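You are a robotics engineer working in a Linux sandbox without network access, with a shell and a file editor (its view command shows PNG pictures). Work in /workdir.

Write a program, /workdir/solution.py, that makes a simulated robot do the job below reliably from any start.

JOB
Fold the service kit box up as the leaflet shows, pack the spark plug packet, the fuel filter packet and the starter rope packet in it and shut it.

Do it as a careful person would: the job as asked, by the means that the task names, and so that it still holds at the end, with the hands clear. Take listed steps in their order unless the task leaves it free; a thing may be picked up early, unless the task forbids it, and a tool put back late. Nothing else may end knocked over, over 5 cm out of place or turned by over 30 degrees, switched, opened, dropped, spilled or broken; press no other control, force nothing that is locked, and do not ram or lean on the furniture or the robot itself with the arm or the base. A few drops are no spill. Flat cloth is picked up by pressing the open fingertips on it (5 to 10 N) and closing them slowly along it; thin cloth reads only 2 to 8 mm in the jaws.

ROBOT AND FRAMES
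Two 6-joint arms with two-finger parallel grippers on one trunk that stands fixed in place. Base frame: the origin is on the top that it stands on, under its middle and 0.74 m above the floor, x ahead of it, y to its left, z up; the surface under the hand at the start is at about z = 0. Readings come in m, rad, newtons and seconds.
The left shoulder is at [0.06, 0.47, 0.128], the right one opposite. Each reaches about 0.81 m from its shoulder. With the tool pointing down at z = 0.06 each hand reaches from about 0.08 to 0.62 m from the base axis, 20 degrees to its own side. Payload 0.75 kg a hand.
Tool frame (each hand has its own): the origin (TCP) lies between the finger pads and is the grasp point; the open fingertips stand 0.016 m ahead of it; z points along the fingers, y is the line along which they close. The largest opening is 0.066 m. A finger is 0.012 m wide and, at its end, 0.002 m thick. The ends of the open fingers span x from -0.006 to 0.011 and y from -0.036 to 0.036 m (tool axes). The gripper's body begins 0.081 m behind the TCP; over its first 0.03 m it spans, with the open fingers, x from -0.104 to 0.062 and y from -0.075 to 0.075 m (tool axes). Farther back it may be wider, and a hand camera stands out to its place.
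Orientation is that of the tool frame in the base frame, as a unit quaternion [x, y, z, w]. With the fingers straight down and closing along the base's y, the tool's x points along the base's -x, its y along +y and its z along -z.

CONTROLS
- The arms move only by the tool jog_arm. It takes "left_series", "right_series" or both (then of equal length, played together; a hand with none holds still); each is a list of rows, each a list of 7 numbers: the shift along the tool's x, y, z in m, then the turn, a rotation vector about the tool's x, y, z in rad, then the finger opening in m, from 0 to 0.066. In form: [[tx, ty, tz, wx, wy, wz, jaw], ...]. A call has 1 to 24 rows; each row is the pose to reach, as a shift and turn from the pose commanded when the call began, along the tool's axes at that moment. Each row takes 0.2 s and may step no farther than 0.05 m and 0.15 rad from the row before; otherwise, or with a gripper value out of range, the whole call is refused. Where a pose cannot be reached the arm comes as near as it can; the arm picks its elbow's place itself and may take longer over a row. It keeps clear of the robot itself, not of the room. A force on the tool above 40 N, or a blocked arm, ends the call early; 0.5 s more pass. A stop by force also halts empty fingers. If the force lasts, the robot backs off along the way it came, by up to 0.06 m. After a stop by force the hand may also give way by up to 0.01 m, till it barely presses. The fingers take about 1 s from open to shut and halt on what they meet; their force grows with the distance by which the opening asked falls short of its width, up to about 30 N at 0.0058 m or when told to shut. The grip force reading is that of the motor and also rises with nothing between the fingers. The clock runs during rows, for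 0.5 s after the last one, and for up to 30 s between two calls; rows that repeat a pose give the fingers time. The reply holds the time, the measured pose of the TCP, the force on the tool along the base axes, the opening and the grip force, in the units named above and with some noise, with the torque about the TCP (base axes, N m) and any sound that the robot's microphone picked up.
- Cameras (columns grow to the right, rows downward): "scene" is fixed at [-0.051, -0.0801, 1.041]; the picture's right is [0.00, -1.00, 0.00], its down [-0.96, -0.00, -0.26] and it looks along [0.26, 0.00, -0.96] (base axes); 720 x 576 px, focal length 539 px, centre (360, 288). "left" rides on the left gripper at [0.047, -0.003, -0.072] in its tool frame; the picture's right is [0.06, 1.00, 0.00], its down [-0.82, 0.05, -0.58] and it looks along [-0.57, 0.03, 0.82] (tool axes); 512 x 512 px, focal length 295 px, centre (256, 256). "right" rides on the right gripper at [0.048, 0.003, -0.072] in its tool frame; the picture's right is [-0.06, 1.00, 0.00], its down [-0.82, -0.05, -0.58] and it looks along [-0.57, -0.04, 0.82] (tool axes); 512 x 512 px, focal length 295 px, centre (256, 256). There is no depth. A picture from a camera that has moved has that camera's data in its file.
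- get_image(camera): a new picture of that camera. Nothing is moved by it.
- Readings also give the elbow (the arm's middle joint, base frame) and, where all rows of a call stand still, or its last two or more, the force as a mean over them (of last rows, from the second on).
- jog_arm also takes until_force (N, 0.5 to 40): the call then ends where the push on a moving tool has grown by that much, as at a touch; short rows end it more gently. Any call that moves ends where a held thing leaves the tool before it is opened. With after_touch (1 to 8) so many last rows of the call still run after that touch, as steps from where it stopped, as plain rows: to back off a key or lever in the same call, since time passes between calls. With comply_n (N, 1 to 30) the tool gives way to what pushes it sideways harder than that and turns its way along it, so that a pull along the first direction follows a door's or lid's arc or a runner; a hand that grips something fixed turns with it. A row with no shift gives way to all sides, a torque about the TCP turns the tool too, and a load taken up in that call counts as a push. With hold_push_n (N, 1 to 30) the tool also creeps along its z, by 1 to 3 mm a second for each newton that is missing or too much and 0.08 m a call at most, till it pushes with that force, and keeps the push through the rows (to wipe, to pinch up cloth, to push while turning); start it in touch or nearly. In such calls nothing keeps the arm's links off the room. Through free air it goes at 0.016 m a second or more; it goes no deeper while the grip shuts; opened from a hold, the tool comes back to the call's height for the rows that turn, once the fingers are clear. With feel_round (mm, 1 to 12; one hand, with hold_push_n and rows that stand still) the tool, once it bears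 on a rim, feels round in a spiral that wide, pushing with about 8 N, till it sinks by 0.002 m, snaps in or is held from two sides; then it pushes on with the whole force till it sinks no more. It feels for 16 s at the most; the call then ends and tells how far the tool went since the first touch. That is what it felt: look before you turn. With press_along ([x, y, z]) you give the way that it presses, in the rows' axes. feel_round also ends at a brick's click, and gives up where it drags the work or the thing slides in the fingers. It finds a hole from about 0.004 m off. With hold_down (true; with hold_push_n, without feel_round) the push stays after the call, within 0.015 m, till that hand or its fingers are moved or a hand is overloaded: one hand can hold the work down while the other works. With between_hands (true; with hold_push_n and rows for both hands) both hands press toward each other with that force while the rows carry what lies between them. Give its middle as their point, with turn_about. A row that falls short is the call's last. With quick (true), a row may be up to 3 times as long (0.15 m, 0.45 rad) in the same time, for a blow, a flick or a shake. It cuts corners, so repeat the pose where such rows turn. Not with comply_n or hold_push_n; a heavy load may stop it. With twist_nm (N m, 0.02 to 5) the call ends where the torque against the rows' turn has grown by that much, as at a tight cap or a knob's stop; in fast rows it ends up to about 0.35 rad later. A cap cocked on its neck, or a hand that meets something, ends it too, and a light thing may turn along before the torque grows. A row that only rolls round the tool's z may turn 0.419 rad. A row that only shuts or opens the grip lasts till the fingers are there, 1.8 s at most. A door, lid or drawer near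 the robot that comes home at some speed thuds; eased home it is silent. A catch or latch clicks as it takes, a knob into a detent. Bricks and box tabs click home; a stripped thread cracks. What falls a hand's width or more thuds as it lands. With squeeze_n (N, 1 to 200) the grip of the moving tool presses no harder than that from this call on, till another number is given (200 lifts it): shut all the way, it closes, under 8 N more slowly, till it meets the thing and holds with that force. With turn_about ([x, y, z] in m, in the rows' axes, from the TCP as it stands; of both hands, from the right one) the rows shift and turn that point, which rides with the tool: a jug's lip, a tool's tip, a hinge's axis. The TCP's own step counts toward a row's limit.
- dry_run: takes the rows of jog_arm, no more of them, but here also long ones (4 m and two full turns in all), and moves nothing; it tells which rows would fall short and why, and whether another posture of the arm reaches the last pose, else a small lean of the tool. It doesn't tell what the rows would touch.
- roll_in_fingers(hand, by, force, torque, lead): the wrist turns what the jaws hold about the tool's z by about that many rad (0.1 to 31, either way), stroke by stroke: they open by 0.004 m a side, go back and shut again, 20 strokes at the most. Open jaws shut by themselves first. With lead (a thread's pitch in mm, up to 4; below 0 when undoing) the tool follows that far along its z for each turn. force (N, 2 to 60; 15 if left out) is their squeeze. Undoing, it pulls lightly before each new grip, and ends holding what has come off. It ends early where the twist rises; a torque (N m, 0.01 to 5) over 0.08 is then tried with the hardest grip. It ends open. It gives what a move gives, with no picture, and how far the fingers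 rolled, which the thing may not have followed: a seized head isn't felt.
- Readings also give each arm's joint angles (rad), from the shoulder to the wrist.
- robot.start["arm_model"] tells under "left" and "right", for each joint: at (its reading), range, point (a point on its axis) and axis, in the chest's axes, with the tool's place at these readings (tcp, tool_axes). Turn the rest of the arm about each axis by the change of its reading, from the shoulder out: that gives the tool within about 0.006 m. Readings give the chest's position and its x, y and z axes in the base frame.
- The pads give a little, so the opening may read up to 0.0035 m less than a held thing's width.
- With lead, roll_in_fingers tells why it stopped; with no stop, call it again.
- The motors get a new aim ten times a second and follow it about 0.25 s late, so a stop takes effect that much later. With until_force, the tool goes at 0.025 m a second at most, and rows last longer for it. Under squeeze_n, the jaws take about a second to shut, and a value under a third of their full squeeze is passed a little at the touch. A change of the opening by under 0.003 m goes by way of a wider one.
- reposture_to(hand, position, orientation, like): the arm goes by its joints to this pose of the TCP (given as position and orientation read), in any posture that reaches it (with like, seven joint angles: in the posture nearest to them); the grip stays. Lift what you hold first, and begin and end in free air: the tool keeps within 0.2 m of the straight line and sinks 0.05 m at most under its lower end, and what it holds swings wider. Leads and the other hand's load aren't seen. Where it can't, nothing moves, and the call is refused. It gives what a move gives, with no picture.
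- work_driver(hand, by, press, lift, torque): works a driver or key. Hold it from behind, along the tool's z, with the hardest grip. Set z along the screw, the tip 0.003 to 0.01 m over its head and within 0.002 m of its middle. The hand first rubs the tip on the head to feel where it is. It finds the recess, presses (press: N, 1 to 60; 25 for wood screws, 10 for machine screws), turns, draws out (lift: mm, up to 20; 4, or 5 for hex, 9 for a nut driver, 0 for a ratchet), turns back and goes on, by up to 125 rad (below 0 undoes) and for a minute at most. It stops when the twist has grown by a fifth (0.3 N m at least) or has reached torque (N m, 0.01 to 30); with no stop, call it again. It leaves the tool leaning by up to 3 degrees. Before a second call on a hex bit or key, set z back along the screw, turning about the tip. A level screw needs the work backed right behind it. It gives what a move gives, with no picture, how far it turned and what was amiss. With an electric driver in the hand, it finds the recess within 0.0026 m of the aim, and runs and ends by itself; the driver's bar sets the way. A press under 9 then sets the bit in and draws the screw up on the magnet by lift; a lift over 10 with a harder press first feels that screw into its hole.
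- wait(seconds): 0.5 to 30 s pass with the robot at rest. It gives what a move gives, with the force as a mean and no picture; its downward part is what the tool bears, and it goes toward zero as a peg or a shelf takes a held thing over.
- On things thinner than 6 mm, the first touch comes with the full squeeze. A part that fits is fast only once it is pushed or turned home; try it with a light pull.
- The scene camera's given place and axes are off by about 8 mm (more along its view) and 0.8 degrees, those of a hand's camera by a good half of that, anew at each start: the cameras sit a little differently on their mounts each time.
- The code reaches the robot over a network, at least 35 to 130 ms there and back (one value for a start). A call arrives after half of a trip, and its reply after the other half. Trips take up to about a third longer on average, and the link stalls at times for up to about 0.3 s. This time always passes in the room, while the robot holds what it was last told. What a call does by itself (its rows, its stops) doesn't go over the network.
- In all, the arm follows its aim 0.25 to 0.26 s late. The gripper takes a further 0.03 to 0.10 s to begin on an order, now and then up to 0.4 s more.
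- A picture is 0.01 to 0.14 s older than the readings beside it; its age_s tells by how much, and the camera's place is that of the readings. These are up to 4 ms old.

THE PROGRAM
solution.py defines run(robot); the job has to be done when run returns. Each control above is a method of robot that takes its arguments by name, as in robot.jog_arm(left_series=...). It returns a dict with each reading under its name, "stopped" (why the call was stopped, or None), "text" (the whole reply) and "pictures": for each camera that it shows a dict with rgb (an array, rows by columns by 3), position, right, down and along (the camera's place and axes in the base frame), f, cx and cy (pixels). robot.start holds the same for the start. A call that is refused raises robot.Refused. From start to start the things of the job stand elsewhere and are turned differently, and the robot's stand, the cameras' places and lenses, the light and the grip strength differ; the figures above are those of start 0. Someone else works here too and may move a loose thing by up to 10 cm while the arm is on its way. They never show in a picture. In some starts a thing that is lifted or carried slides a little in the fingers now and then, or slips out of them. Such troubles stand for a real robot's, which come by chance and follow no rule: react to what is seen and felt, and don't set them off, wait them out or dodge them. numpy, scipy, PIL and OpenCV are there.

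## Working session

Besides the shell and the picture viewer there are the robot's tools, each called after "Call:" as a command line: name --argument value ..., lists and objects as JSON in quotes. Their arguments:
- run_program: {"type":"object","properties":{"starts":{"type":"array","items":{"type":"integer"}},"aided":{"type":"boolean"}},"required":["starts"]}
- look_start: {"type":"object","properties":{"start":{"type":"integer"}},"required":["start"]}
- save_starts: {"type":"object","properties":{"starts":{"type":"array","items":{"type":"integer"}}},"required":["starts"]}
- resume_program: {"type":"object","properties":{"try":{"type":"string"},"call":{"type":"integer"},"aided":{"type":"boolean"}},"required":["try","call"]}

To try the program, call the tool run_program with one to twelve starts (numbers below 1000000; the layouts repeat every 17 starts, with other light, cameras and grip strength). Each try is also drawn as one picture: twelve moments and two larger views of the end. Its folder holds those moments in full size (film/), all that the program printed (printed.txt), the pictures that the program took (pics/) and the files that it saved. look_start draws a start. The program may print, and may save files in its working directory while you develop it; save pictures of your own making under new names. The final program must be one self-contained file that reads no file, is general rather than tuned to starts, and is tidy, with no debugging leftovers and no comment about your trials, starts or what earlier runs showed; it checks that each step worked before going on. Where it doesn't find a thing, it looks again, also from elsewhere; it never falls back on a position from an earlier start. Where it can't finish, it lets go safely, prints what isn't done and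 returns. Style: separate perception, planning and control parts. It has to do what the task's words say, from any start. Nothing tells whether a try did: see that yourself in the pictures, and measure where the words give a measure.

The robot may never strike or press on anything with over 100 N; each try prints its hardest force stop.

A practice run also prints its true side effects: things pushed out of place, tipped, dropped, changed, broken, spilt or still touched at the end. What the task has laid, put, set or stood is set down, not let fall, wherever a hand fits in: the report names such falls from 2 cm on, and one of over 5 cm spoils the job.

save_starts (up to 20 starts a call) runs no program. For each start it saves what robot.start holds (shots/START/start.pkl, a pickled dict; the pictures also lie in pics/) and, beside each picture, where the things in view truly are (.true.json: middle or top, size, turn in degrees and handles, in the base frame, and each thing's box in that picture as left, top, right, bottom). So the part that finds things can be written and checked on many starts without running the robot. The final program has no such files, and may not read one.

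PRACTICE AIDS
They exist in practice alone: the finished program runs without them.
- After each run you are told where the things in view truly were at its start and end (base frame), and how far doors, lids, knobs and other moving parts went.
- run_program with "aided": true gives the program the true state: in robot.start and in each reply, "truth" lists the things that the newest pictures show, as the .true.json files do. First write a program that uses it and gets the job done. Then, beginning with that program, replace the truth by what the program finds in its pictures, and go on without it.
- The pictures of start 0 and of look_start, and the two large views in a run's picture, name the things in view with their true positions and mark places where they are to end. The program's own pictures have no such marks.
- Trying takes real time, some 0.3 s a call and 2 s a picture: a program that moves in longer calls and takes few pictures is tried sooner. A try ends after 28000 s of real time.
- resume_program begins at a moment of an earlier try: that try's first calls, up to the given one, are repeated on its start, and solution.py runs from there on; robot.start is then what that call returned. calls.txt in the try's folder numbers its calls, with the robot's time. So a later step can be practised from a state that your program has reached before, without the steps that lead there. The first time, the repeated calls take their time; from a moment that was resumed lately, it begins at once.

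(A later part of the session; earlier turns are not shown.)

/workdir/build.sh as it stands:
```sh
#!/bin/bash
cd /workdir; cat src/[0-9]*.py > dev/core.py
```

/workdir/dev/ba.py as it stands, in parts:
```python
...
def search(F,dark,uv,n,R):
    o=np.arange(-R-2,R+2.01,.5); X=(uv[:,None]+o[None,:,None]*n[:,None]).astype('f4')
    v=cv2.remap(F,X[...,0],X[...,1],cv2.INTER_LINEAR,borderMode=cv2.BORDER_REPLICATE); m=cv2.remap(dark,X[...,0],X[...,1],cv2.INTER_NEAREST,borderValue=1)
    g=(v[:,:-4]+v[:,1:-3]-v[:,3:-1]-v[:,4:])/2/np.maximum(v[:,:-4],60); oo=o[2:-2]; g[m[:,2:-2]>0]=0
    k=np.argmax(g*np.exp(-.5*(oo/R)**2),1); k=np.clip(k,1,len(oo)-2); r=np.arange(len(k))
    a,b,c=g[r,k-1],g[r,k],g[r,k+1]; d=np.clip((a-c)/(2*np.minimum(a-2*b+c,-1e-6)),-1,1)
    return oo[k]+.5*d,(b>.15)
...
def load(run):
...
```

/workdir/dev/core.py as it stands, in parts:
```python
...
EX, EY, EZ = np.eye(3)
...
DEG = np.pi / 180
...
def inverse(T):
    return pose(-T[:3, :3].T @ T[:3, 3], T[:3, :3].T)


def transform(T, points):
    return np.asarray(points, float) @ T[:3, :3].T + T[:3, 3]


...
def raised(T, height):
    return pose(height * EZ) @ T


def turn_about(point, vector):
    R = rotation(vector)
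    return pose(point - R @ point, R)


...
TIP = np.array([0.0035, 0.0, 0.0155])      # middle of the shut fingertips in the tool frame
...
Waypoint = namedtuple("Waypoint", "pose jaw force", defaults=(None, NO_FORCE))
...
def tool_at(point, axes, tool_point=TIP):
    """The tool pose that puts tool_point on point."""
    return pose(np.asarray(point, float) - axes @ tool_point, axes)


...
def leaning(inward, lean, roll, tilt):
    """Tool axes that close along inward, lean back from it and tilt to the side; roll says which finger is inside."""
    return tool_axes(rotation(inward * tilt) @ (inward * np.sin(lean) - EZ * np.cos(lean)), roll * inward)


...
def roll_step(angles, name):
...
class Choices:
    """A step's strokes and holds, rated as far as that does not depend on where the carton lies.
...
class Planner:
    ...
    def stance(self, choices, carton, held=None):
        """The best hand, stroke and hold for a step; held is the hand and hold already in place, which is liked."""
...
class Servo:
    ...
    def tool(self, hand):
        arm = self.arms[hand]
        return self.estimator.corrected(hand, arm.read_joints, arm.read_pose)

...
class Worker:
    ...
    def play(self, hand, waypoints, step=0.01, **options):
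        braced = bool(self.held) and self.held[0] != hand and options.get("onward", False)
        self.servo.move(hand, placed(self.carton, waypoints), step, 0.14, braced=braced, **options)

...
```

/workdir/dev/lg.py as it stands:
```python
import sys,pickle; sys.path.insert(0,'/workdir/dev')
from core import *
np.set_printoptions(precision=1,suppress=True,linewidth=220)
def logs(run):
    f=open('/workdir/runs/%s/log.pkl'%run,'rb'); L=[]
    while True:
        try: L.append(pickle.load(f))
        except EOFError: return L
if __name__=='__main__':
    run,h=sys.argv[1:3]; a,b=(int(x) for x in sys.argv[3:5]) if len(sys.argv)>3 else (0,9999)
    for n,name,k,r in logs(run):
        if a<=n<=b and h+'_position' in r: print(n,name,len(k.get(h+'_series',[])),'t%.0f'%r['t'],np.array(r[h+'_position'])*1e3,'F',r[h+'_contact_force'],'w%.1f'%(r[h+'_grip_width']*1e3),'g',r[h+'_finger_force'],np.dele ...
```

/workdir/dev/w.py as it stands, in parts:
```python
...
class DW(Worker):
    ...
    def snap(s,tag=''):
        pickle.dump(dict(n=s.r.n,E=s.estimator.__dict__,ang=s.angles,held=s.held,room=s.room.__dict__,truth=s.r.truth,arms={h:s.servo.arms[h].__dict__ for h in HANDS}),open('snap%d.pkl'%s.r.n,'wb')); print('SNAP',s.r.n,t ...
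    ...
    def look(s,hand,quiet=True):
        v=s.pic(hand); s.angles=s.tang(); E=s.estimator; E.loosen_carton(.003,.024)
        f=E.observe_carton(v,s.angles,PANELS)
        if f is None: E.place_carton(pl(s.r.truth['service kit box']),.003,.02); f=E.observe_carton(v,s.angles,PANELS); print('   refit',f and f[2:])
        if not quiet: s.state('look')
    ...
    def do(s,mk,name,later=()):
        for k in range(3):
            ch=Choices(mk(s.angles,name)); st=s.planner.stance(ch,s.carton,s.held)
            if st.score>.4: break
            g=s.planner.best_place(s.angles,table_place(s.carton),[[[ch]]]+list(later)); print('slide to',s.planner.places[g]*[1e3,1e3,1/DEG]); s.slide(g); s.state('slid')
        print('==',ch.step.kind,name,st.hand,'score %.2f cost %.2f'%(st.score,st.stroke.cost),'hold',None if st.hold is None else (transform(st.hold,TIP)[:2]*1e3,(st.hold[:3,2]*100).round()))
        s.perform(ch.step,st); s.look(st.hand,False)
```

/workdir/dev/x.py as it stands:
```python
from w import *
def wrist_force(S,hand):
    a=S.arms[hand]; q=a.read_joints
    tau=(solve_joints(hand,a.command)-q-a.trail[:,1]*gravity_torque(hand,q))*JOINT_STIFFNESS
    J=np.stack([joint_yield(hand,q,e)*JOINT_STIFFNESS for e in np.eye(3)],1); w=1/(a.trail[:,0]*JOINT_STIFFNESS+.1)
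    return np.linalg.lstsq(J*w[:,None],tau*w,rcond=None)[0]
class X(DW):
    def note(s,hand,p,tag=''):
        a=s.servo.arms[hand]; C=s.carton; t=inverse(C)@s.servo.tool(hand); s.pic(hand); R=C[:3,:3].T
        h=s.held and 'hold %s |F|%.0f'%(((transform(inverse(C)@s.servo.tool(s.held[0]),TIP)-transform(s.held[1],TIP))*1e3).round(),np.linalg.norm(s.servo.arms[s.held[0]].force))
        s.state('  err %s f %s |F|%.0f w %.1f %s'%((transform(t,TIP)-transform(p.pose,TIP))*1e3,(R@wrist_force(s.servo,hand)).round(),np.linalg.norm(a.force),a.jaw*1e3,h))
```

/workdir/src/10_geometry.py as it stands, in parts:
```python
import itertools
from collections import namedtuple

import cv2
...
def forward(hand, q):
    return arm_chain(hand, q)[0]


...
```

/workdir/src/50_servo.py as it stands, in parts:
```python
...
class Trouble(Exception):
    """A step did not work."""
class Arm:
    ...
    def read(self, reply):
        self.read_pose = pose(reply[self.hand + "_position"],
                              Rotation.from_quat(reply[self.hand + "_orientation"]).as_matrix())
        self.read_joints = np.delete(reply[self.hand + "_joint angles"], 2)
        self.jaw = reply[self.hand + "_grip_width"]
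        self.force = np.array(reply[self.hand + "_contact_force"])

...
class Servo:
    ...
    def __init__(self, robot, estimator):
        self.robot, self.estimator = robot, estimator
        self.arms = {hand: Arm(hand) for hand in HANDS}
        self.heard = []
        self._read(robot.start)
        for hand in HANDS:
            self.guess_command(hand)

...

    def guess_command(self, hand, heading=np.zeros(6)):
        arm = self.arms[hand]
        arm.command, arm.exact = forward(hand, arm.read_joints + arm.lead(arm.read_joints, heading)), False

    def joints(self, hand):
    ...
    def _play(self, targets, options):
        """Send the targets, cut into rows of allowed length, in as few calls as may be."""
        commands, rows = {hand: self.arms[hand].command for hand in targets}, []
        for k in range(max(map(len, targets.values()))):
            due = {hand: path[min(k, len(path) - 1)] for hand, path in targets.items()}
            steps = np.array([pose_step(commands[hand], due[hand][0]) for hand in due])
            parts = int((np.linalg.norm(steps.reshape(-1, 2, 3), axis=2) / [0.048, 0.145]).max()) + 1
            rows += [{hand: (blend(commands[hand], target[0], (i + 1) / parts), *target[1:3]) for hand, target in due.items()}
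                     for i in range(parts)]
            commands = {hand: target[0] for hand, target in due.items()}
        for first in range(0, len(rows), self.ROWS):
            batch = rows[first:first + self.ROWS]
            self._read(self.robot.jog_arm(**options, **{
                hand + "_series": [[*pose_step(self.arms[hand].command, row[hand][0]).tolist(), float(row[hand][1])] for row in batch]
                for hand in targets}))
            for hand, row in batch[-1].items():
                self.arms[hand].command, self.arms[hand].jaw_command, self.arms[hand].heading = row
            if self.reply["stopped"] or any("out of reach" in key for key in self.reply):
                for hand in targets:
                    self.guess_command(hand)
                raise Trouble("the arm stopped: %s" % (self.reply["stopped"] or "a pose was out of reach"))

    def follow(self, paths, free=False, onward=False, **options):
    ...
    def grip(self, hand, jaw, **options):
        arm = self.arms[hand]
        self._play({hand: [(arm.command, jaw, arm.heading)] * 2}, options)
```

Call:
resume_program --try "044_start4" --call 204 --aided true

```text
start 4: the program crashed; ended at 484 s after 41 calls; force stops 0; side effects: kit box is still touched; kit box front is still touched; kit box inner is still touched; picture: runs/045_start4/film.png
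truly, at the start (base frame, m): service kit box middle [0.214, -0.144, 0.002], turned -38.0 degrees; spark plug packet middle [0.087, 0.098, 0.01], turned 172.0 degrees; service kit box inside top [0.215, -0.143, 0.003], turned -38.0 degrees; fuel filter packet middle [0.237, 0.162, 0.01], turned 120.0 degrees; starter rope packet middle [0.677, 0.152, 0.009], turned 20.0 degrees; service kit box right back ear middle [0.36, -0.153, 0.002], turned to 0.0 degrees (shut 90.0, open 0.0); service kit box right side middle [0.308, -0.219, 0.002], turned to 0.0 degrees (shut 90.0, open 0.0); box leaflet middle [0.549, -0.132, 0.133], turned -105.0 degrees; service kit box right lid wing middle [0.404, -0.081, 0.002], turned to 0.0 degrees (shut 90.0, open 0.0); service kit box lid flap middle [0.363, 0.044, 0.002], turned to 0.0 degrees (shut 90.0, open 0.0); service kit box right front ear middle [0.253, -0.287, 0.002], turned to -0.0 degrees (shut 90.0, open 0.0); service kit box back wall middle [0.267, -0.077, 0.002], turned to -0.0 degrees (shut 90.0, open 0.0); service kit box left lid wing middle [0.232, 0.055, 0.002], turned to 0.0 degrees (shut 90.0, open 0.0); service kit box lid middle [0.316, -0.015, 0.002], turned to -0.0 degrees (shut 90.0, open 0.0); service kit box front wall middle [0.16, -0.211, 0.002], turned to -0.0 degrees (shut 90.0, open 0.0); service kit box wall top middle [0.144, -0.232, 0.002], turned to -0.0 degrees (shut 90.0, open 0.0)
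truly, at the end (base frame, m): service kit box middle [0.141, -0.132, 0.002], turned -61.0 degrees; spark plug packet middle [0.087, 0.098, 0.01], turned 172.0 degrees; service kit box inside top [0.143, -0.131, 0.003], turned -61.0 degrees; starter rope packet middle [0.677, 0.152, 0.009], turned 20.0 degrees; service kit box wall top middle [0.09, -0.16, 0.048], turned to 92.2 degrees (shut 90.0, open 0.0); service kit box inner wall middle [0.111, -0.149, 0.037], turned to 27.4 degrees (shut 90.0, open 0.0); service kit box front wall middle [0.087, -0.162, 0.025], turned to 89.2 degrees (shut 90.0, open 0.0); service kit box right back ear middle [0.233, -0.162, 0.025], turned to 74.7 degrees (shut 90.0, open 0.0); service kit box right side middle [0.188, -0.216, 0.025], turned to 89.5 degrees (shut 90.0, open 0.0); service kit box back wall middle [0.216, -0.09, 0.002], turned to 0.1 degrees (shut 90.0, open 0.0); service kit box right front ear middle [0.124, -0.219, 0.025], turned to 90.9 degrees (shut 90.0, open 0.0); service kit box left side middle [0.094, -0.047, 0.025], turned to 89.4 degrees (shut 90.0, open 0.0); service kit box left back ear middle [0.16, -0.041, 0.025], turned to 84.1 degrees (shut 90.0, open 0.0); service kit box lid middle [0.285, -0.051, 0.002], turned to -0.1 degrees (shut 90.0, open 0.0); service kit box right lid wing middle [0.341, -0.145, 0.002], turned to 0.3 degrees (shut 90.0, open 0.0); service kit box left lid wing middle [0.234, 0.046, 0.002], turned to 0.2 degrees (shut 90.0, open 0.0)
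truly, parts that move: service kit box right back ear turns from 90 (shut) to 0 (open) degrees: 0 at the start, -34.9 to 153.4 on the way, 74.7 at the end; service kit box right side turns from 90 (shut) to 0 (open) degrees: 0 at the start, 0 to 89.9 on the way, 89.5 at the end; service kit box right lid wing turns from 90 (shut) to 0 (open) degrees: 0 at the start, 0 to 0.3 on the way, 0.3 at the end; service kit box lid flap turns from 90 (shut) to 0 (open) degrees: 0 at the start, 0 to 0.2 on the way, 0.2 at the end; service kit box right front ear turns from 90 (shut) to 0 (open) degrees: -0 at the start, -34.8 to 159.7 on the way, 90.9 at the end; service kit box back wall turns from 90 (shut) to 0 (open) degrees: -0 at the start, -4.5 to 0.3 on the way, 0.1 at the end; service kit box left lid wing turns from 90 (shut) to 0 (open) degrees: 0 at the start, 0 to 0.3 on the way, 0.2 at the end; service kit box lid turns from 90 (shut) to 0 (open) degrees: -0 at the start, -0.1 to 4.2 on the way, -0.1 at the end
60.0 0 RBE=82 RS=82 RFE=102 FW=91 WT=57 IW=14 LFE=98 LS=83 LBE=84
225   err [ 3.3 -3.7 -5.9] f [ -2.   2. -10.] |F|10 w 29.4 hold [-1. -2. -1.] |F|24 box [0.14, -0.132, 0.001] -60.0 0 RBE=82 RS=90 RFE=93 FW=90 WT=94 IW=23 LFE=93 LS=90 LBE=84
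227 look box [0.14, -0.132, 0.001] -60.0 0 RBE=82 RS=84 RFE=84 FW=38 WT=37 IW=7 LFE=83 LS=86 LBE=84
SNAP 227 
== roll inner wall right score 0.53 cost 0.01 hold (array([50., 10.]), array([ 31., -53., -79.]))
SNAP 239 hover
242   err [ 0.5  1.  -1.2] f [-2.  4. -6.] |F|10 w 44.8 hold [ 1. -3. -1.] |F|20 box [0.14, -0.132, 0.002] -60.0 0 RBE=78 RS=83 RFE=86 FW=68 WT=57 IW=10 LFE=86 LS=84 LBE=84
244   err [ 0.8 -1.9  0.1] f [ -2.  10. -11.] |F|19 w 45.5 hold [ 1. -2. -1.] |F|22 box [0.14, -0.132, 0.001] -60.0 0 RBE=77 RS=86 RFE=98 FW=91 WT=68 IW=23 LFE=98 LS=86 LBE=84
   [245] STOP stopped in row 4 (right hand): the held thing left the tool; the commanded pose is now the measured one
Traceback (most recent call last):
  File "solution.py", line 18, in run
    d.do(roll_step,'inner wall'); d.snap()
    ~~~~^^^^^^^^^^^^^^^^^^^^^^^^
  File "/workdir/dev/w.py", line 44, in do
    s.perform(ch.step,st); s.look(st.hand,False)
    ~~~~~~~~~^^^^^^^^^^^^
  File "/workdir/dev/core.py", line 1424, in perform
    getattr(self, "_" + step.kind)(hand, legs)
    ~~~~~~~~~~~~~~~~~~~~~~~~~~~~~~^^^^^^^^^^^^
  File "solution.py", line 12, in _roll
    s.play(hand,L[a:b],0.004,onward=True); s.note(hand,L[a:b][-1])
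    ~~~~~~^^^^^^^^^^^^^^^^^^^^^^^^^^^^^^^
  File "/workdir/dev/core.py", line 1386, in play
    self.servo.move(hand, placed(self.carton, waypoints), step, 0.14, braced=braced, **options)
    ~~~~~~~~~~~~~~~^^^^^^^^^^^^^^^^^^^^^^^^^^^^^^^^^^^^^^^^^^^^^^^^^^^^^^^^^^^^^^^^^^^^^^^^^^^^
  File "/workdir/dev/core.py", line 1325, in move
    self.follow(paths, free, onward, **options)
    ~~~~~~~~~~~^^^^^^^^^^^^^^^^^^^^^^^^^^^^^^^^
  File "/workdir/dev/core.py", line 1298, in follow
    self._play(targets, options)
    ~~~~~~~~~~^^^^^^^^^^^^^^^^^^
  File "/workdir/dev/core.py", line 1291, in _play
    raise Trouble("the arm stopped: %s" % (self.reply["stopped"] or "a pose was out of reach"))
core.Trouble: the arm stopped: stopped in row 4 (right hand): the held thing left the tool; the commanded pose is now the measured one
```

```bash
cd /workdir && cat runs/045_start4/printed.txt | head -20; ls runs/045_start4 | head -80; python3 dev/lg.py 045_start4 right 236 250
```

```text
== fold inner wall right score 0.73 cost 0.00 hold (array([45., 25.]), array([ 31., -53., -79.]))
219   err [-0.3  3.2  1.2] f [-1.  3. -4.] |F|11 w 30.1 hold [-1. -2. -1.] |F|20 box [0.14, -0.132, 0.002] -60.0 0 RBE=82 RS=79 RFE=87 FW=81 WT=15 IW=8 LFE=88 LS=82 LBE=84
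221   err [-0.2  2.1  0.8] f [-1.  5. -6.] |F|12 w 30.0 hold [-1. -2. -1.] |F|19 box [0.14, -0.132, 0.001] -60.0 0 RBE=82 RS=79 RFE=102 FW=93 WT=22 IW=12 LFE=108 LS=82 LBE=84
223   err [ 1.8 -1.7 -4.6] f [ -0.   2. -13.] |F|12 w 28.9 hold [-1. -1. -1.] |F|28 box [0.14, -0.132, 0.001] -60.0 0 RBE=82 RS=82 RFE=102 FW=91 WT=57 IW=14 LFE=98 LS=83 LBE=84
225   err [ 3.3 -3.7 -5.9] f [ -2.   2. -10.] |F|10 w 29.4 hold [-1. -2. -1.] |F|24 box [0.14, -0.132, 0.001] -60.0 0 RBE=82 RS=90 RFE=93 FW=90 WT=94 IW=23 LFE=93 LS=90 LBE=84
227 look box [0.14, -0.132, 0.001] -60.0 0 RBE=82 RS=84 RFE=84 FW=38 WT=37 IW=7 LFE=83 LS=86 LBE=84
SNAP 227 
== roll inner wall right score 0.53 cost 0.01 hold (array([50., 10.]), array([ 31., -53., -79.]))
SNAP 239 hover
242   err [ 0.5  1.  -1.2] f [-2.  4. -6.] |F|10 w 44.8 hold [ 1. -3. -1.] |F|20 box [0.14, -0.132, 0.002] -60.0 0 RBE=78 RS=83 RFE=86 FW=68 WT=57 IW=10 LFE=86 LS=84 LBE=84
244   err [ 0.8 -1.9  0.1] f [ -2.  10. -11.] |F|19 w 45.5 hold [ 1. -2. -1.] |F|22 box [0.14, -0.132, 0.001] -60.0 0 RBE=77 RS=86 RFE=98 FW=91 WT=68 IW=23 LFE=98 LS=86 LBE=84
   [245] STOP stopped in row 4 (right hand): the held thing left the tool; the commanded pose is now the measured one
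Traceback (most recent call last):
  File "solution.py", line 18, in run
    d.do(roll_step,'inner wall'); d.snap()
    ~~~~^^^^^^^^^^^^^^^^^^^^^^^^
c210_left.png
c216_right.png
c219_right.png
c221_right.png
c223_right.png
c225_right.png
c227_right.png
c233_left.png
c239_right.png
c242_right.png
c244_right.png
calls.txt
film
film.png
log.pkl
pics
printed.txt
snap227.pkl
snap239.pkl
solution.py
v210_left.pkl
v216_right.pkl
v219_right.pkl
v221_right.pkl
v223_right.pkl
v225_right.pkl
v227_right.pkl
v233_left.pkl
v239_right.pkl
v242_right.pkl
v244_right.pkl
236 jog_arm 0 t464 [ 258.1 -463.8  211.3] F [3.8, 0.2, -1.7] w65.7 g 0.0 [0.0, -0.56, 2.14, 0.03, 1.52, 0.04] 
237 jog_arm 24 t470 [ 112.  -227.7  162.5] F [0.1, 1.1, 6.3] w65.7 g 0.1 [1.67, -0.33, 2.19, -0.4, 1.36, 0.28] 
238 jog_arm 10 t473 [ -16.2 -198.4  101.1] F [-1.2, 0.8, 5.1] w65.7 g 0.1 [2.21, -0.13, 2.26, -0.58, 1.14, 0.46] 
240 jog_arm 5 t475 [   0.9 -184.5   65.5] F [-1.8, 1.3, 4.9] w44.8 g 0.1 [2.13, -0.04, 2.31, -0.65, 1.0, 0.5] 
241 jog_arm 17 t479 [  49.3 -156.    73.3] F [1.4, -9.2, 2.3] w44.8 g 0.0 [1.93, -0.05, 2.29, -0.68, 0.92, 0.33] 
243 jog_arm 12 t482 [  78.6 -139.5   52.5] F [-8.7, -4.7, 15.8] w45.5 g 1.5 [1.81, 0.01, 2.3, -0.74, 0.8, 0.31] 
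245 jog_arm 4 t484 [  79.9 -134.6   46. ] F [-0.3, 9.6, 2.4] w36.8 g 1.5 [1.66, 0.04, 2.22, -0.37, 0.78, -0.12] stopped in row 4 (right hand): the held thing left the tool; the commanded pose is now the measured one
```

View /workdir/runs/045_start4/film.png

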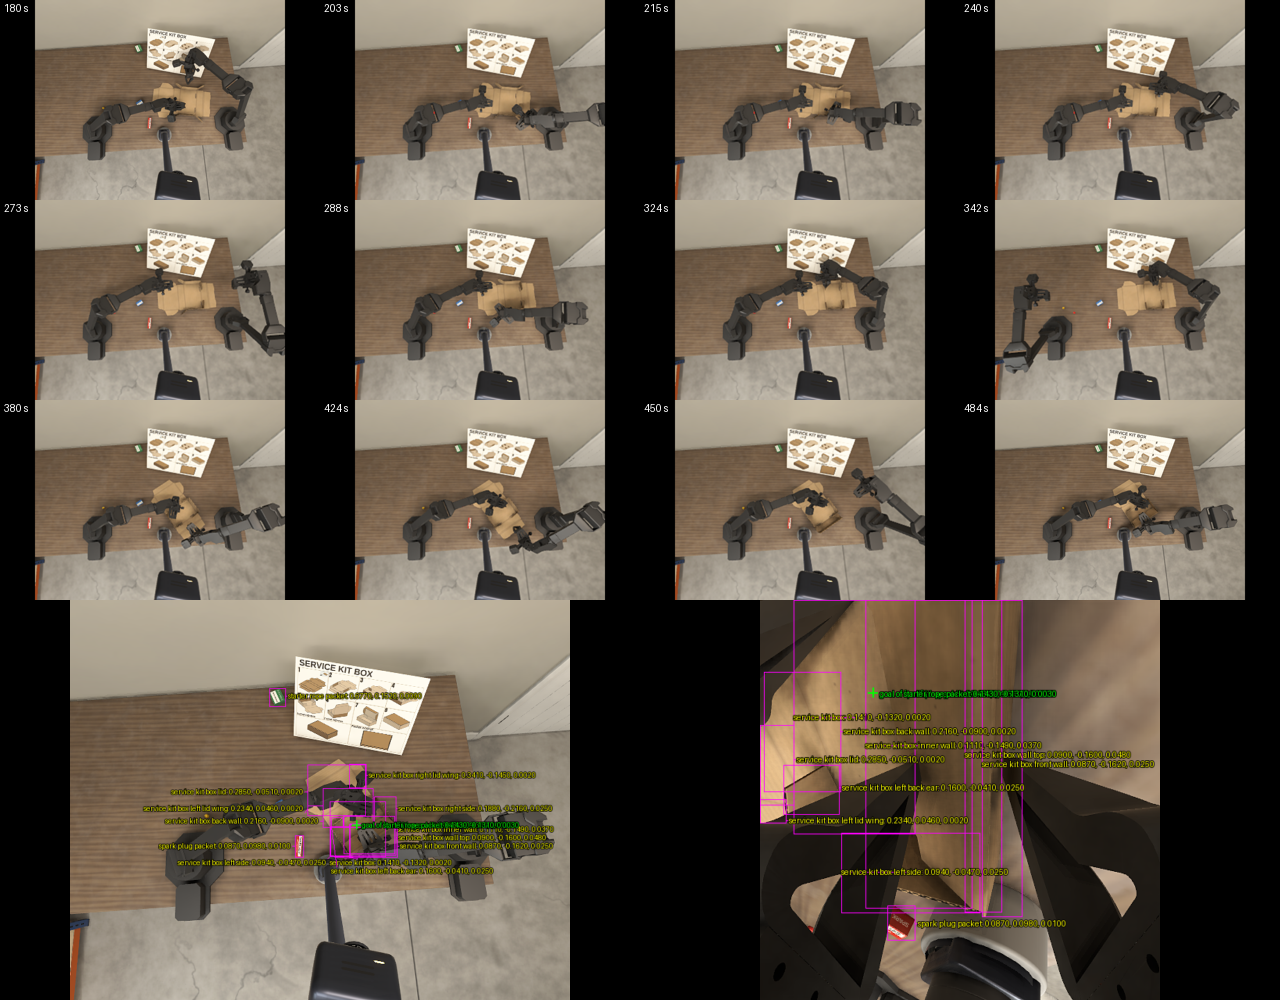

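```bash
cd /workdir && python3 dev/lg.py 045_start4 left 240 250; python3 - <<'E'
import sys; sys.path.insert(0,'/workdir/dev')
from lg import *
L=logs('045_start4')
n,name,k,r=L[-1]; print({a:b for a,b in r.items() if a!='truth'}); print(np.array(k['right_series'])*1e3)
E
grep -rh "commanded pose" runs/*/printed.txt | sed 's/.*STOP//' | sed 's/[0-9.]\+/N/g' | sort | uniq -c
```

```text
240 jog_arm 0 t475 [ 179.3 -158.4   10.1] F [0.3, -3.1, 19.0] w0.0 g 21.1 [1.24, 0.92, 0.96, 0.6, 0.94, 0.44] 
241 jog_arm 17 t479 [ 179.3 -158.2   10.1] F [2.7, -6.0, 18.9] w0.0 g 21.0 [1.24, 0.92, 0.96, 0.61, 0.94, 0.43] 
243 jog_arm 12 t482 [ 179.6 -158.    10.1] F [6.2, -7.8, 19.7] w0.0 g 21.1 [1.24, 0.92, 0.96, 0.61, 0.94, 0.43] 
245 jog_arm 4 t484 [ 180.1 -158.    10.2] F [1.2, -1.5, 2.3] w0.0 g 21.2 [1.24, 0.92, 0.96, 0.61, 0.94, 0.43] stopped in row 4 (right hand): the held thing left the tool; the commanded pose is now the measured one
{'stopped': 'stopped in row 4 (right hand): the held thing left the tool; the commanded pose is now the measured one', 't': 483.5, 'left_position': [0.1801, -0.158, 0.0102], 'left_orientation': [0.246, 0.919, -0.294, -0.092], 'left_contact_force': [1.2, -1.5, 2.3], 'left_ft_torque': [-0.19, -0.16, 0.13], 'left_grip_width': 0.0, 'left_finger_force': 21.2, 'left_joint angles': [1.239, 0.916, 0.0, 0.963, 0.606, 0.935, 0.428], 'left_elbow': [0.1474, 0.2106, 0.2598], 'right_position': [0.0799, -0.1346, 0.046], 'right_orientation': [0.842, -0.519, 0.06, -0.135], 'right_contact_force': [-0.3, 9.6, 2.4], 'right_ft_torque': [-0.27, -0.1, -0.17], 'right_grip_width': 0.0368, 'right_finger_force': 1.5, 'right_joint angles': [1.665, 0.037, 0.0, 2.215, -0.374, 0.78, -0.119], 'right_elbow': [0.0528, -0.4006, 0.4236], "left joints allow a turn about the tool's z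 of": [3.491, -2.618], "right joints allow a turn about the tool's z of": [3.142, -2.967], 'chest position': [-0.0001, -0.0, 0.1283], 'chest axes': [[1.0, 0.0, 0.0], [0.0, 1.0, 0.0], [0.0, 0.0, 1.0]], 'stopped in row 4 (right hand)': 'the held thing left the tool; the commanded pose is now the measured one'}
[[  -6.5   -2.9    0.9  -84.5   -9.9    2.    41.9]
 [  -6.6   -3.4    4.8 -167.9   -6.2    2.5   38.6]
 [  -5.1   -3.     6.4 -244.5    5.4    1.9   36. ]
 [  -5.5   -2.6    8.1 -321.1    7.8    2.    33.3]]
      6    [N] stopped in row N (right hand) the force on the tool passed its limit at N N (the readings are from after the stop); the commanded pose is now the measured one
      1  stopped in row N (left hand): the arm was blocked (arm near the other arm); the commanded pose is now the measured one
      1  stopped in row N (left hand): the force on the tool passed its limit at N N (the readings are from after the stop); the commanded pose is now the measured one
     10  stopped in row N (right hand): the force on the tool passed its limit at N N (the readings are from after the stop); the commanded pose is now the measured one
      1  stopped in row N (right hand): the held thing left the tool; the commanded pose is now the measured one
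      1 coreNTrouble: the arm stopped: stopped in row N (left hand): the arm was blocked (arm near the other arm); the commanded pose is now the measured one
      1 coreNTrouble: the arm stopped: stopped in row N (left hand): the force on the tool passed its limit at N N (the readings are from after the stop); the commanded pose is now the measured one
      8 coreNTrouble: the arm stopped: stopped in row N (right hand): the force on the tool passed its limit at N N (the readings are from after the stop); the commanded pose is now the measured one
      1 coreNTrouble: the arm stopped: stopped in row N (right hand): the held thing left the tool; the commanded pose is now the measured one
      2 the arm stopped: stopped in row N (right hand): the force on the tool passed its limit at N N (the readings are from after the stop); the commanded pose is now the measured one
```

```bash
cd /workdir && python3 - <<'E'
p='src/50_servo.py'; s=open(p).read()
s=s.replace('''    def guess_command(self, hand, heading=np.zeros(6)):
        arm = self.arms[hand]
        arm.command, arm.exact = forward(hand, arm.read_joints + arm.lead(arm.read_joints, heading)), False
''','''    def guess_command(self, hand):
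        """The command of an arm that was told to stay where it was, and has since sagged until friction held it."""
        arm = self.arms[hand]
        sag = arm.lead(arm.read_joints, 0)
        lead = np.sign(sag) * np.maximum(np.abs(sag) - arm.trail[:, 0], 0)
        arm.command, arm.exact = forward(hand, arm.read_joints + lead), False
''')
s=s.replace('''        for first in range(0, len(rows), self.ROWS):
            batch = rows[first:first + self.ROWS]
''','''        while rows:
            batch, rows = rows[:self.ROWS], rows[self.ROWS:]
''')
s=s.replace('''            if self.reply["stopped"] or any("out of reach" in key for key in self.reply):
                for hand in targets:
                    self.guess_command(hand)
                raise Trouble("the arm stopped: %s" % (self.reply["stopped"] or "a pose was out of reach"))
''','''            stop = self.reply["stopped"] or next((key for key in self.reply if "out of reach" in key), None)
            if stop:
                for hand in targets:
                    self.guess_command(hand)
                if "left the tool" not in stop or self.carrying:
                    raise Trouble("the arm %s" % stop)
                rows = batch[min(int(re.search(r"row (\\d+)", stop).group(1)), len(batch)) - 1:] + rows
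''')
s=s.replace('''        self.heard = []
''','''        self.heard = []
        self.carrying = False       # otherwise it is no harm when card slides out of the fingers
''')
open(p,'w').write(s)
p='src/10_geometry.py'; s=open(p).read()
s=s.replace("import itertools\n","import itertools\nimport re\n")
open(p,'w').write(s)
E
./build.sh; cat > solution.py <<'E'
import sys; sys.path.insert(0,'/workdir/dev')
from x import *
def run(robot):
    d=X(robot,('045_start4',239)); s=d
    ch=Choices(roll_step(pickle.load(open('/workdir/runs/045_start4/snap227.pkl','rb'))['ang'],'inner wall')); st=d.planner.stance(ch,d.carton,d.held)
    hand,legs=st.hand,st.stroke.legs; print(st.score,np.allclose(st.hold,d.held[1]))
    s.play(hand, legs["reach"]); L=legs['work']
    for a,b in ((0,7),(7,9),(9,10),(10,11),(11,12),(12,13)):
        s.play(hand,L[a:b],0.004,onward=True); s.note(hand,L[a:b][-1])
    s.servo.grip(hand,0.0); s.note(hand,L[-1]); s.snap('pinched')
    s.play(hand,legs['leave']); s.note(hand,L[-1]); s.snap()
E
```

```text
(no output)
```

Call:
resume_program --try "045_start4" --call 239 --aided true

```text
start 4: the program ran to its end; ended at 496 s after 20 calls; force stops 0; side effects: kit box is still touched; picture: runs/046_start4/film.png
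truly, at the start (base frame, m): service kit box middle [0.214, -0.144, 0.002], turned -38.0 degrees; spark plug packet middle [0.087, 0.098, 0.01], turned 172.0 degrees; service kit box inside top [0.215, -0.143, 0.003], turned -38.0 degrees; fuel filter packet middle [0.237, 0.162, 0.01], turned 120.0 degrees; starter rope packet middle [0.677, 0.152, 0.009], turned 20.0 degrees; service kit box right back ear middle [0.36, -0.153, 0.002], turned to 0.0 degrees (shut 90.0, open 0.0); service kit box right side middle [0.308, -0.219, 0.002], turned to 0.0 degrees (shut 90.0, open 0.0); box leaflet middle [0.549, -0.132, 0.133], turned -105.0 degrees; service kit box right lid wing middle [0.404, -0.081, 0.002], turned to 0.0 degrees (shut 90.0, open 0.0); service kit box lid flap middle [0.363, 0.044, 0.002], turned to 0.0 degrees (shut 90.0, open 0.0); service kit box right front ear middle [0.253, -0.287, 0.002], turned to -0.0 degrees (shut 90.0, open 0.0); service kit box back wall middle [0.267, -0.077, 0.002], turned to -0.0 degrees (shut 90.0, open 0.0); service kit box left lid wing middle [0.232, 0.055, 0.002], turned to 0.0 degrees (shut 90.0, open 0.0); service kit box lid middle [0.316, -0.015, 0.002], turned to -0.0 degrees (shut 90.0, open 0.0); service kit box front wall middle [0.16, -0.211, 0.002], turned to -0.0 degrees (shut 90.0, open 0.0); service kit box wall top middle [0.144, -0.232, 0.002], turned to -0.0 degrees (shut 90.0, open 0.0)
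truly, at the end (base frame, m): service kit box middle [0.141, -0.13, 0.002], turned -61.0 degrees; spark plug packet middle [0.087, 0.098, 0.01], turned 172.0 degrees; service kit box inside top [0.143, -0.129, 0.003], turned -61.0 degrees; starter rope packet middle [0.677, 0.152, 0.009], turned 20.0 degrees; service kit box inner wall middle [0.079, -0.164, 0.059], turned to 35.0 degrees (shut 90.0, open 0.0); service kit box right back ear middle [0.234, -0.163, 0.027], turned to 74.7 degrees (shut 90.0, open 0.0); service kit box right side middle [0.189, -0.217, 0.025], turned to 84.4 degrees (shut 90.0, open 0.0); service kit box wall top middle [0.062, -0.173, 0.042], turned to 55.9 degrees (shut 90.0, open 0.0); service kit box back wall middle [0.216, -0.089, 0.002], turned to 0.1 degrees (shut 90.0, open 0.0); service kit box front wall middle [0.074, -0.167, 0.02], turned to 51.1 degrees (shut 90.0, open 0.0); service kit box left side middle [0.094, -0.044, 0.025], turned to 86.4 degrees (shut 90.0, open 0.0); service kit box left back ear middle [0.16, -0.038, 0.027], turned to 84.1 degrees (shut 90.0, open 0.0); service kit box lid middle [0.286, -0.051, 0.002], turned to -0.1 degrees (shut 90.0, open 0.0); service kit box right lid wing middle [0.341, -0.145, 0.002], turned to 0.3 degrees (shut 90.0, open 0.0); service kit box left lid wing middle [0.236, 0.046, 0.002], turned to 0.2 degrees (shut 90.0, open 0.0); service kit box lid flap middle [0.353, -0.015, 0.002], turned to 0.2 degrees (shut 90.0, open 0.0)
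truly, parts that move: service kit box right back ear turns from 90 (shut) to 0 (open) degrees: 0 at the start, 0 to 82.3 on the way, 74.7 at the end; service kit box right side turns from 90 (shut) to 0 (open) degrees: 0 at the start, 0 to 90 on the way, 84.4 at the end; service kit box right lid wing turns from 90 (shut) to 0 (open) degrees: 0 at the start, 0 to 0.3 on the way, 0.3 at the end; service kit box lid flap turns from 90 (shut) to 0 (open) degrees: 0 at the start, 0 to 0.2 on the way, 0.2 at the end; service kit box right front ear turns from 90 (shut) to 0 (open) degrees: -0 at the start, -0 to 102.4 on the way, 83.6 at the end; service kit box back wall turns from 90 (shut) to 0 (open) degrees: -0 at the start, -0 to 0.2 on the way, 0.1 at the end; service kit box left lid wing turns from 90 (shut) to 0 (open) degrees: 0 at the start, 0 to 0.2 on the way, 0.2 at the end; service kit box lid turns from 90 (shut) to 0 (open) degrees: -0 at the start, -0.1 to -0 on the way, -0.1 at the end
0.6310236932725836 True
243   err [ 0.7 -1.9 -0.2] f [ -2.  10. -11.] |F|18 w 45.5 hold [ 1. -3. -1.] |F|22 box [0.14, -0.132, 0.001] -60.0 0 RBE=77 RS=86 RFE=98 FW=91 WT=68 IW=23 LFE=98 LS=86 LBE=84
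   [244] STOP stopped in row 4 (right hand): the held thing left the tool; the commanded pose is now the measured one
246   err [ 0.1 -2.   0.9] f [ 3.  4. -3.] |F|11 w 31.7 hold [ 1. -1. -1.] |F|23 box [0.142, -0.131, 0.002] -61.0 0 RBE=75 RS=90 RFE=90 FW=90 WT=97 IW=30 LFE=90 LS=90 LBE=84
248   err [ 0.2 -0.2  2.9] f [ 1.  2. -5.] |F|10 w 29.1 hold [ 1. -1. -1.] |F|19 box [0.142, -0.131, 0.002] -61.0 0 RBE=75 RS=90 RFE=90 FW=90 WT=97 IW=35 LFE=90 LS=90 LBE=84
   [249] STOP stopped in row 2 (right hand): the held thing left the tool; the commanded pose is now the measured one
251   err [-0.8 -2.   4.6] f [-0.  4. -8.] |F|18 w 18.4 hold [ 0. -1. -1.] |F|16 box [0.142, -0.13, 0.002] -62.0 0 RBE=75 RS=90 RFE=90 FW=89 WT=97 IW=61 LFE=90 LS=90 LBE=84
253   err [-1.3  1.7  2.5] f [ -3.  -1. -19.] |F|16 w 19.4 hold [ 0. -1. -1.] |F|25 box [0.142, -0.13, 0.001] -62.0 0 RBE=75 RS=90 RFE=90 FW=89 WT=96 IW=64 LFE=90 LS=90 LBE=84
255   err [-1.4  4.8  3.9] f [-2. -3. -9.] |F|16 w 18.9 hold [ 0. -1. -1.] |F|23 box [0.142, -0.13, 0.002] -62.0 0 RBE=75 RS=90 RFE=90 FW=89 WT=93 IW=67 LFE=90 LS=90 LBE=84
257   err [-1.4  4.4  3.9] f [-2. -3. -7.] |F|15 w 18.8 hold [-0. -1. -1.] |F|23 box [0.142, -0.13, 0.002] -62.0 0 RBE=75 RS=90 RFE=90 FW=89 WT=93 IW=67 LFE=90 LS=90 LBE=84
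SNAP 257 pinched
259   err [-2.7 -0.6 70.5] f [ 3. -2.  8.] |F|8 w 29.7 hold [-0. -1. -1.] |F|18 box [0.141, -0.13, 0.002] -61.0 0 RBE=75 RS=84 RFE=84 FW=51 WT=56 IW=35 LFE=84 LS=86 LBE=84
SNAP 259
```

```bash
cd /workdir && python3 dev/lg.py 046_start4 right 250 259; cat > solution.py <<'E'
import sys; sys.path.insert(0,'/workdir/dev')
from x import *
def run(robot):
    d=X(robot,('046_start4',257)); s=d; hand='right'
    T=inverse(s.carton)@s.servo.tool(hand); print(T.round(3)*1e3)
    def go(T,f,jaw=0.0):
        p=Waypoint(T,jaw,np.array(f,float)); s.play(hand,[p,p],0.004,onward=True); s.note(hand,p)
    go(T,(0,0,0)); go(T,(0,-3,6)); go(T,(0,-5,12))
    T=inverse(s.carton)@s.servo.tool(hand)
    for a in (8,16):
        go(turn_about(transform(T,TIP),a*DEG*EX)@T,(0,-5,8))
    go(T,(0,-5,0)); go(T,(0,0,-10)); s.snap()
    go(T,(0,0,0),0.03); go(raised(T,.06),(0,0,0),0.03)
E
```

```text
250 jog_arm 1 t489 [  80.3 -133.7   42.6] F [-5.3, -14.2, 10.5] w18.4 g 19.8 [1.49, 0.1, 2.11, 0.04, 0.9, -0.55] 
252 jog_arm 2 t491 [  80.2 -133.1   37.7] F [1.5, 3.3, 15.5] w19.4 g 27.4 [1.5, 0.11, 2.11, 0.02, 0.89, -0.53] 
254 jog_arm 1 t492 [  80.1 -133.3   37.8] F [5.4, 14.5, -2.9] w18.9 g 25.4 [1.5, 0.11, 2.12, 0.02, 0.88, -0.53] 
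256 jog_arm 2 t493 [  79.8 -133.4   37.9] F [3.8, 14.0, -4.5] w18.8 g 25.5 [1.5, 0.11, 2.12, 0.02, 0.87, -0.53] 
258 jog_arm 10 t496 [  74.1 -135.3  104.7] F [0.5, 0.0, -8.3] w29.7 g 0.0 [1.52, -0.02, 2.02, 0.03, 1.09, -0.52] 
```

Call:
resume_program --try "046_start4" --call 257 --aided true

```text
start 4: the program ran to its end; ended at 509 s after 18 calls; force stops 0; side effects: kit box is still touched; picture: runs/047_start4/film.png
truly, at the start (base frame, m): service kit box middle [0.214, -0.144, 0.002], turned -38.0 degrees; spark plug packet middle [0.087, 0.098, 0.01], turned 172.0 degrees; service kit box inside top [0.215, -0.143, 0.003], turned -38.0 degrees; fuel filter packet middle [0.237, 0.162, 0.01], turned 120.0 degrees; starter rope packet middle [0.677, 0.152, 0.009], turned 20.0 degrees; service kit box right back ear middle [0.36, -0.153, 0.002], turned to 0.0 degrees (shut 90.0, open 0.0); service kit box right side middle [0.308, -0.219, 0.002], turned to 0.0 degrees (shut 90.0, open 0.0); box leaflet middle [0.549, -0.132, 0.133], turned -105.0 degrees; service kit box right lid wing middle [0.404, -0.081, 0.002], turned to 0.0 degrees (shut 90.0, open 0.0); service kit box lid flap middle [0.363, 0.044, 0.002], turned to 0.0 degrees (shut 90.0, open 0.0); service kit box right front ear middle [0.253, -0.287, 0.002], turned to -0.0 degrees (shut 90.0, open 0.0); service kit box back wall middle [0.267, -0.077, 0.002], turned to -0.0 degrees (shut 90.0, open 0.0); service kit box left lid wing middle [0.232, 0.055, 0.002], turned to 0.0 degrees (shut 90.0, open 0.0); service kit box lid middle [0.316, -0.015, 0.002], turned to -0.0 degrees (shut 90.0, open 0.0); service kit box front wall middle [0.16, -0.211, 0.002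], turned to -0.0 degrees (shut 90.0, open 0.0); service kit box wall top middle [0.144, -0.232, 0.002], turned to -0.0 degrees (shut 90.0, open 0.0)
truly, at the end (base frame, m): service kit box middle [0.139, -0.131, 0.002], turned -60.0 degrees; spark plug packet middle [0.087, 0.098, 0.01], turned 172.0 degrees; service kit box inside top [0.141, -0.13, 0.003], turned -60.0 degrees; starter rope packet middle [0.677, 0.152, 0.009], turned 20.0 degrees; service kit box right back ear middle [0.232, -0.16, 0.026], turned to 73.7 degrees (shut 90.0, open 0.0); service kit box right side middle [0.188, -0.215, 0.025], turned to 88.7 degrees (shut 90.0, open 0.0); service kit box wall top middle [0.089, -0.16, 0.049], turned to 77.4 degrees (shut 90.0, open 0.0); service kit box back wall middle [0.213, -0.088, 0.002], turned to 0.1 degrees (shut 90.0, open 0.0); service kit box right front ear middle [0.123, -0.219, 0.026], turned to 89.6 degrees (shut 90.0, open 0.0); service kit box inner wall middle [0.092, -0.158, 0.027], turned to 101.5 degrees (shut 90.0, open 0.0); service kit box front wall middle [0.086, -0.161, 0.025], turned to 89.5 degrees (shut 90.0, open 0.0); service kit box left side middle [0.091, -0.047, 0.025], turned to 89.1 degrees (shut 90.0, open 0.0); service kit box left back ear middle [0.157, -0.039, 0.025], turned to 84.0 degrees (shut 90.0, open 0.0); service kit box lid middle [0.283, -0.048, 0.002], turned to -0.1 degrees (shut 90.0, open 0.0); service kit box right lid wing middle [0.339, -0.141, 0.002], turned to 0.5 degrees (shut 90.0, open 0.0); service kit box left lid wing middle [0.23, 0.048, 0.002], turned to 0.2 degrees (shut 90.0, open 0.0)
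truly, parts that move: service kit box right back ear turns from 90 (shut) to 0 (open) degrees: 0 at the start, 0 to 78.2 on the way, 73.7 at the end; service kit box right side turns from 90 (shut) to 0 (open) degrees: 0 at the start, 0 to 90 on the way, 88.7 at the end; service kit box right lid wing turns from 90 (shut) to 0 (open) degrees: 0 at the start, 0 to 0.5 on the way, 0.5 at the end; service kit box lid flap turns from 90 (shut) to 0 (open) degrees: 0 at the start, 0 to 0 on the way, 0 at the end; service kit box right front ear turns from 90 (shut) to 0 (open) degrees: -0 at the start, -0 to 97.9 on the way, 89.6 at the end; service kit box back wall turns from 90 (shut) to 0 (open) degrees: -0 at the start, -0 to 1.7 on the way, 0.1 at the end; service kit box left lid wing turns from 90 (shut) to 0 (open) degrees: 0 at the start, 0 to 0.2 on the way, 0.2 at the end; service kit box lid turns from 90 (shut) to 0 (open) degrees: -0 at the start, -0.1 to -0 on the way, -0.1 at the end
[[ 1000.    -5.   -13.   -20.]
 [   -5. -1000.    12.   -54.]
 [  -13.   -12. -1000.    36.]
 [    0.     0.     0.  1000.]]
259   err [-0.3  0.3  0.4] f [ 0.  1. 10.] |F|14 w 18.3 hold [-0. -1. -1.] |F|19 box [0.142, -0.13, 0.002] -62.0 0 RBE=75 RS=90 RFE=90 FW=89 WT=89 IW=72 LFE=90 LS=90 LBE=84
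261   err [-1.   0.3  2.4] f [ 0. -5. 15.] |F|17 w 16.6 hold [-1. -0. -0.] |F|19 box [0.142, -0.129, 0.003] -62.0 1 RBE=75 RS=90 RFE=90 BW=1 FW=89 WT=83 IW=82 LFE=90 LS=90 LBE=84
263   err [-1.7 -1.5  5.3] f [-2. -2. 10.] |F|17 w 9.0 hold [-1. -0.  0.] |F|20 box [0.143, -0.128, 0.003] -63.0 2 RBE=75 RS=90 RFE=90 BW=2 FW=90 WT=70 IW=109 LFE=90 LS=90 LBE=84
265   err [-0.2 -0.1  0.4] f [-1. -5. 13.] |F|21 w 10.0 hold [-1.  0.  0.] |F|19 box [0.143, -0.128, 0.004] -63.0 2 RBE=75 RS=89 RFE=90 FW=90 WT=73 IW=107 LFE=90 LS=89 LBE=84
267   err [-0.1  0.6  1.5] f [-4. -5. 13.] |F|20 w 13.1 hold [-1. -0.  0.] |F|20 box [0.142, -0.128, 0.005] -63.0 2 RBE=75 RS=89 RFE=90 FW=90 WT=70 IW=108 LFE=90 LS=89 LBE=84
269   err [ 2.2 -6.1 -0.6] f [ 1. -4. -2.] |F|7 w 8.8 hold [-1. -2. -1.] |F|17 box [0.139, -0.13, 0.002] -60.0 0 RBE=74 RS=89 RFE=90 FW=90 WT=74 IW=106 LFE=90 LS=89 LBE=84
271   err [ 2.5 -6.4 -1. ] f [ -0.   2. -15.] |F|13 w 8.8 hold [-1. -1. -1.] |F|19 box [0.139, -0.131, 0.002] -60.0 0 RBE=74 RS=89 RFE=90 FW=90 WT=74 IW=106 LFE=90 LS=89 LBE=84
SNAP 271 
273   err [ 2.8 -4.9 -2.7] f [ 0.  1. -4.] |F|8 w 29.9 hold [-1. -1. -1.] |F|19 box [0.139, -0.131, 0.002] -60.0 0 RBE=74 RS=89 RFE=90 FW=90 WT=76 IW=102 LFE=90 LS=89 LBE=84
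275   err [-4.  -0.7  5.7] f [ 3. -1.  7.] |F|8 w 29.9 hold [-1. -1. -1.] |F|17 box [0.139, -0.131, 0.002] -60.0 0 RBE=74 RS=89 RFE=90 FW=90 WT=77 IW=102 LFE=90 LS=89 LBE=84
```

```bash
cd /workdir
cat > solution.py <<'E'
import sys; sys.path.insert(0,'/workdir/dev')
from x import *
def run(robot):
    d=X(robot,('047_start4',271)); s=d; hand='right'
    T=inverse(s.carton)@s.servo.tool(hand)
    s.play(hand,[Waypoint(T,0.03),Waypoint(raised(T,0.07),0.03),Waypoint(raised(T,0.08),0.05)]); s.look(hand,False)
    axes=leaning(EY,0,-1,0)
    P=tool_at([0,-0.0555,0.051],axes)
    s.play(hand,[Waypoint(raised(P,0.02),0.0),Waypoint(raised(P,0.004),0.0),Waypoint(P,0.0)],0.006)
    for f in (6,14,22,30):
        p=Waypoint(P,0.0,-f*EZ); s.play(hand,[p,p],onward=True); s.note(hand,p)
    s.play(hand,[Waypoint(P,0.0),Waypoint(raised(P,0.05),0.05)],onward=True); s.look(hand,False); s.snap()
    for name in ('right wing','flap','left wing'):
        d.do(lift_step,name); d.do(fold_step,name); d.snap()
E
```

```text
(no output)
```

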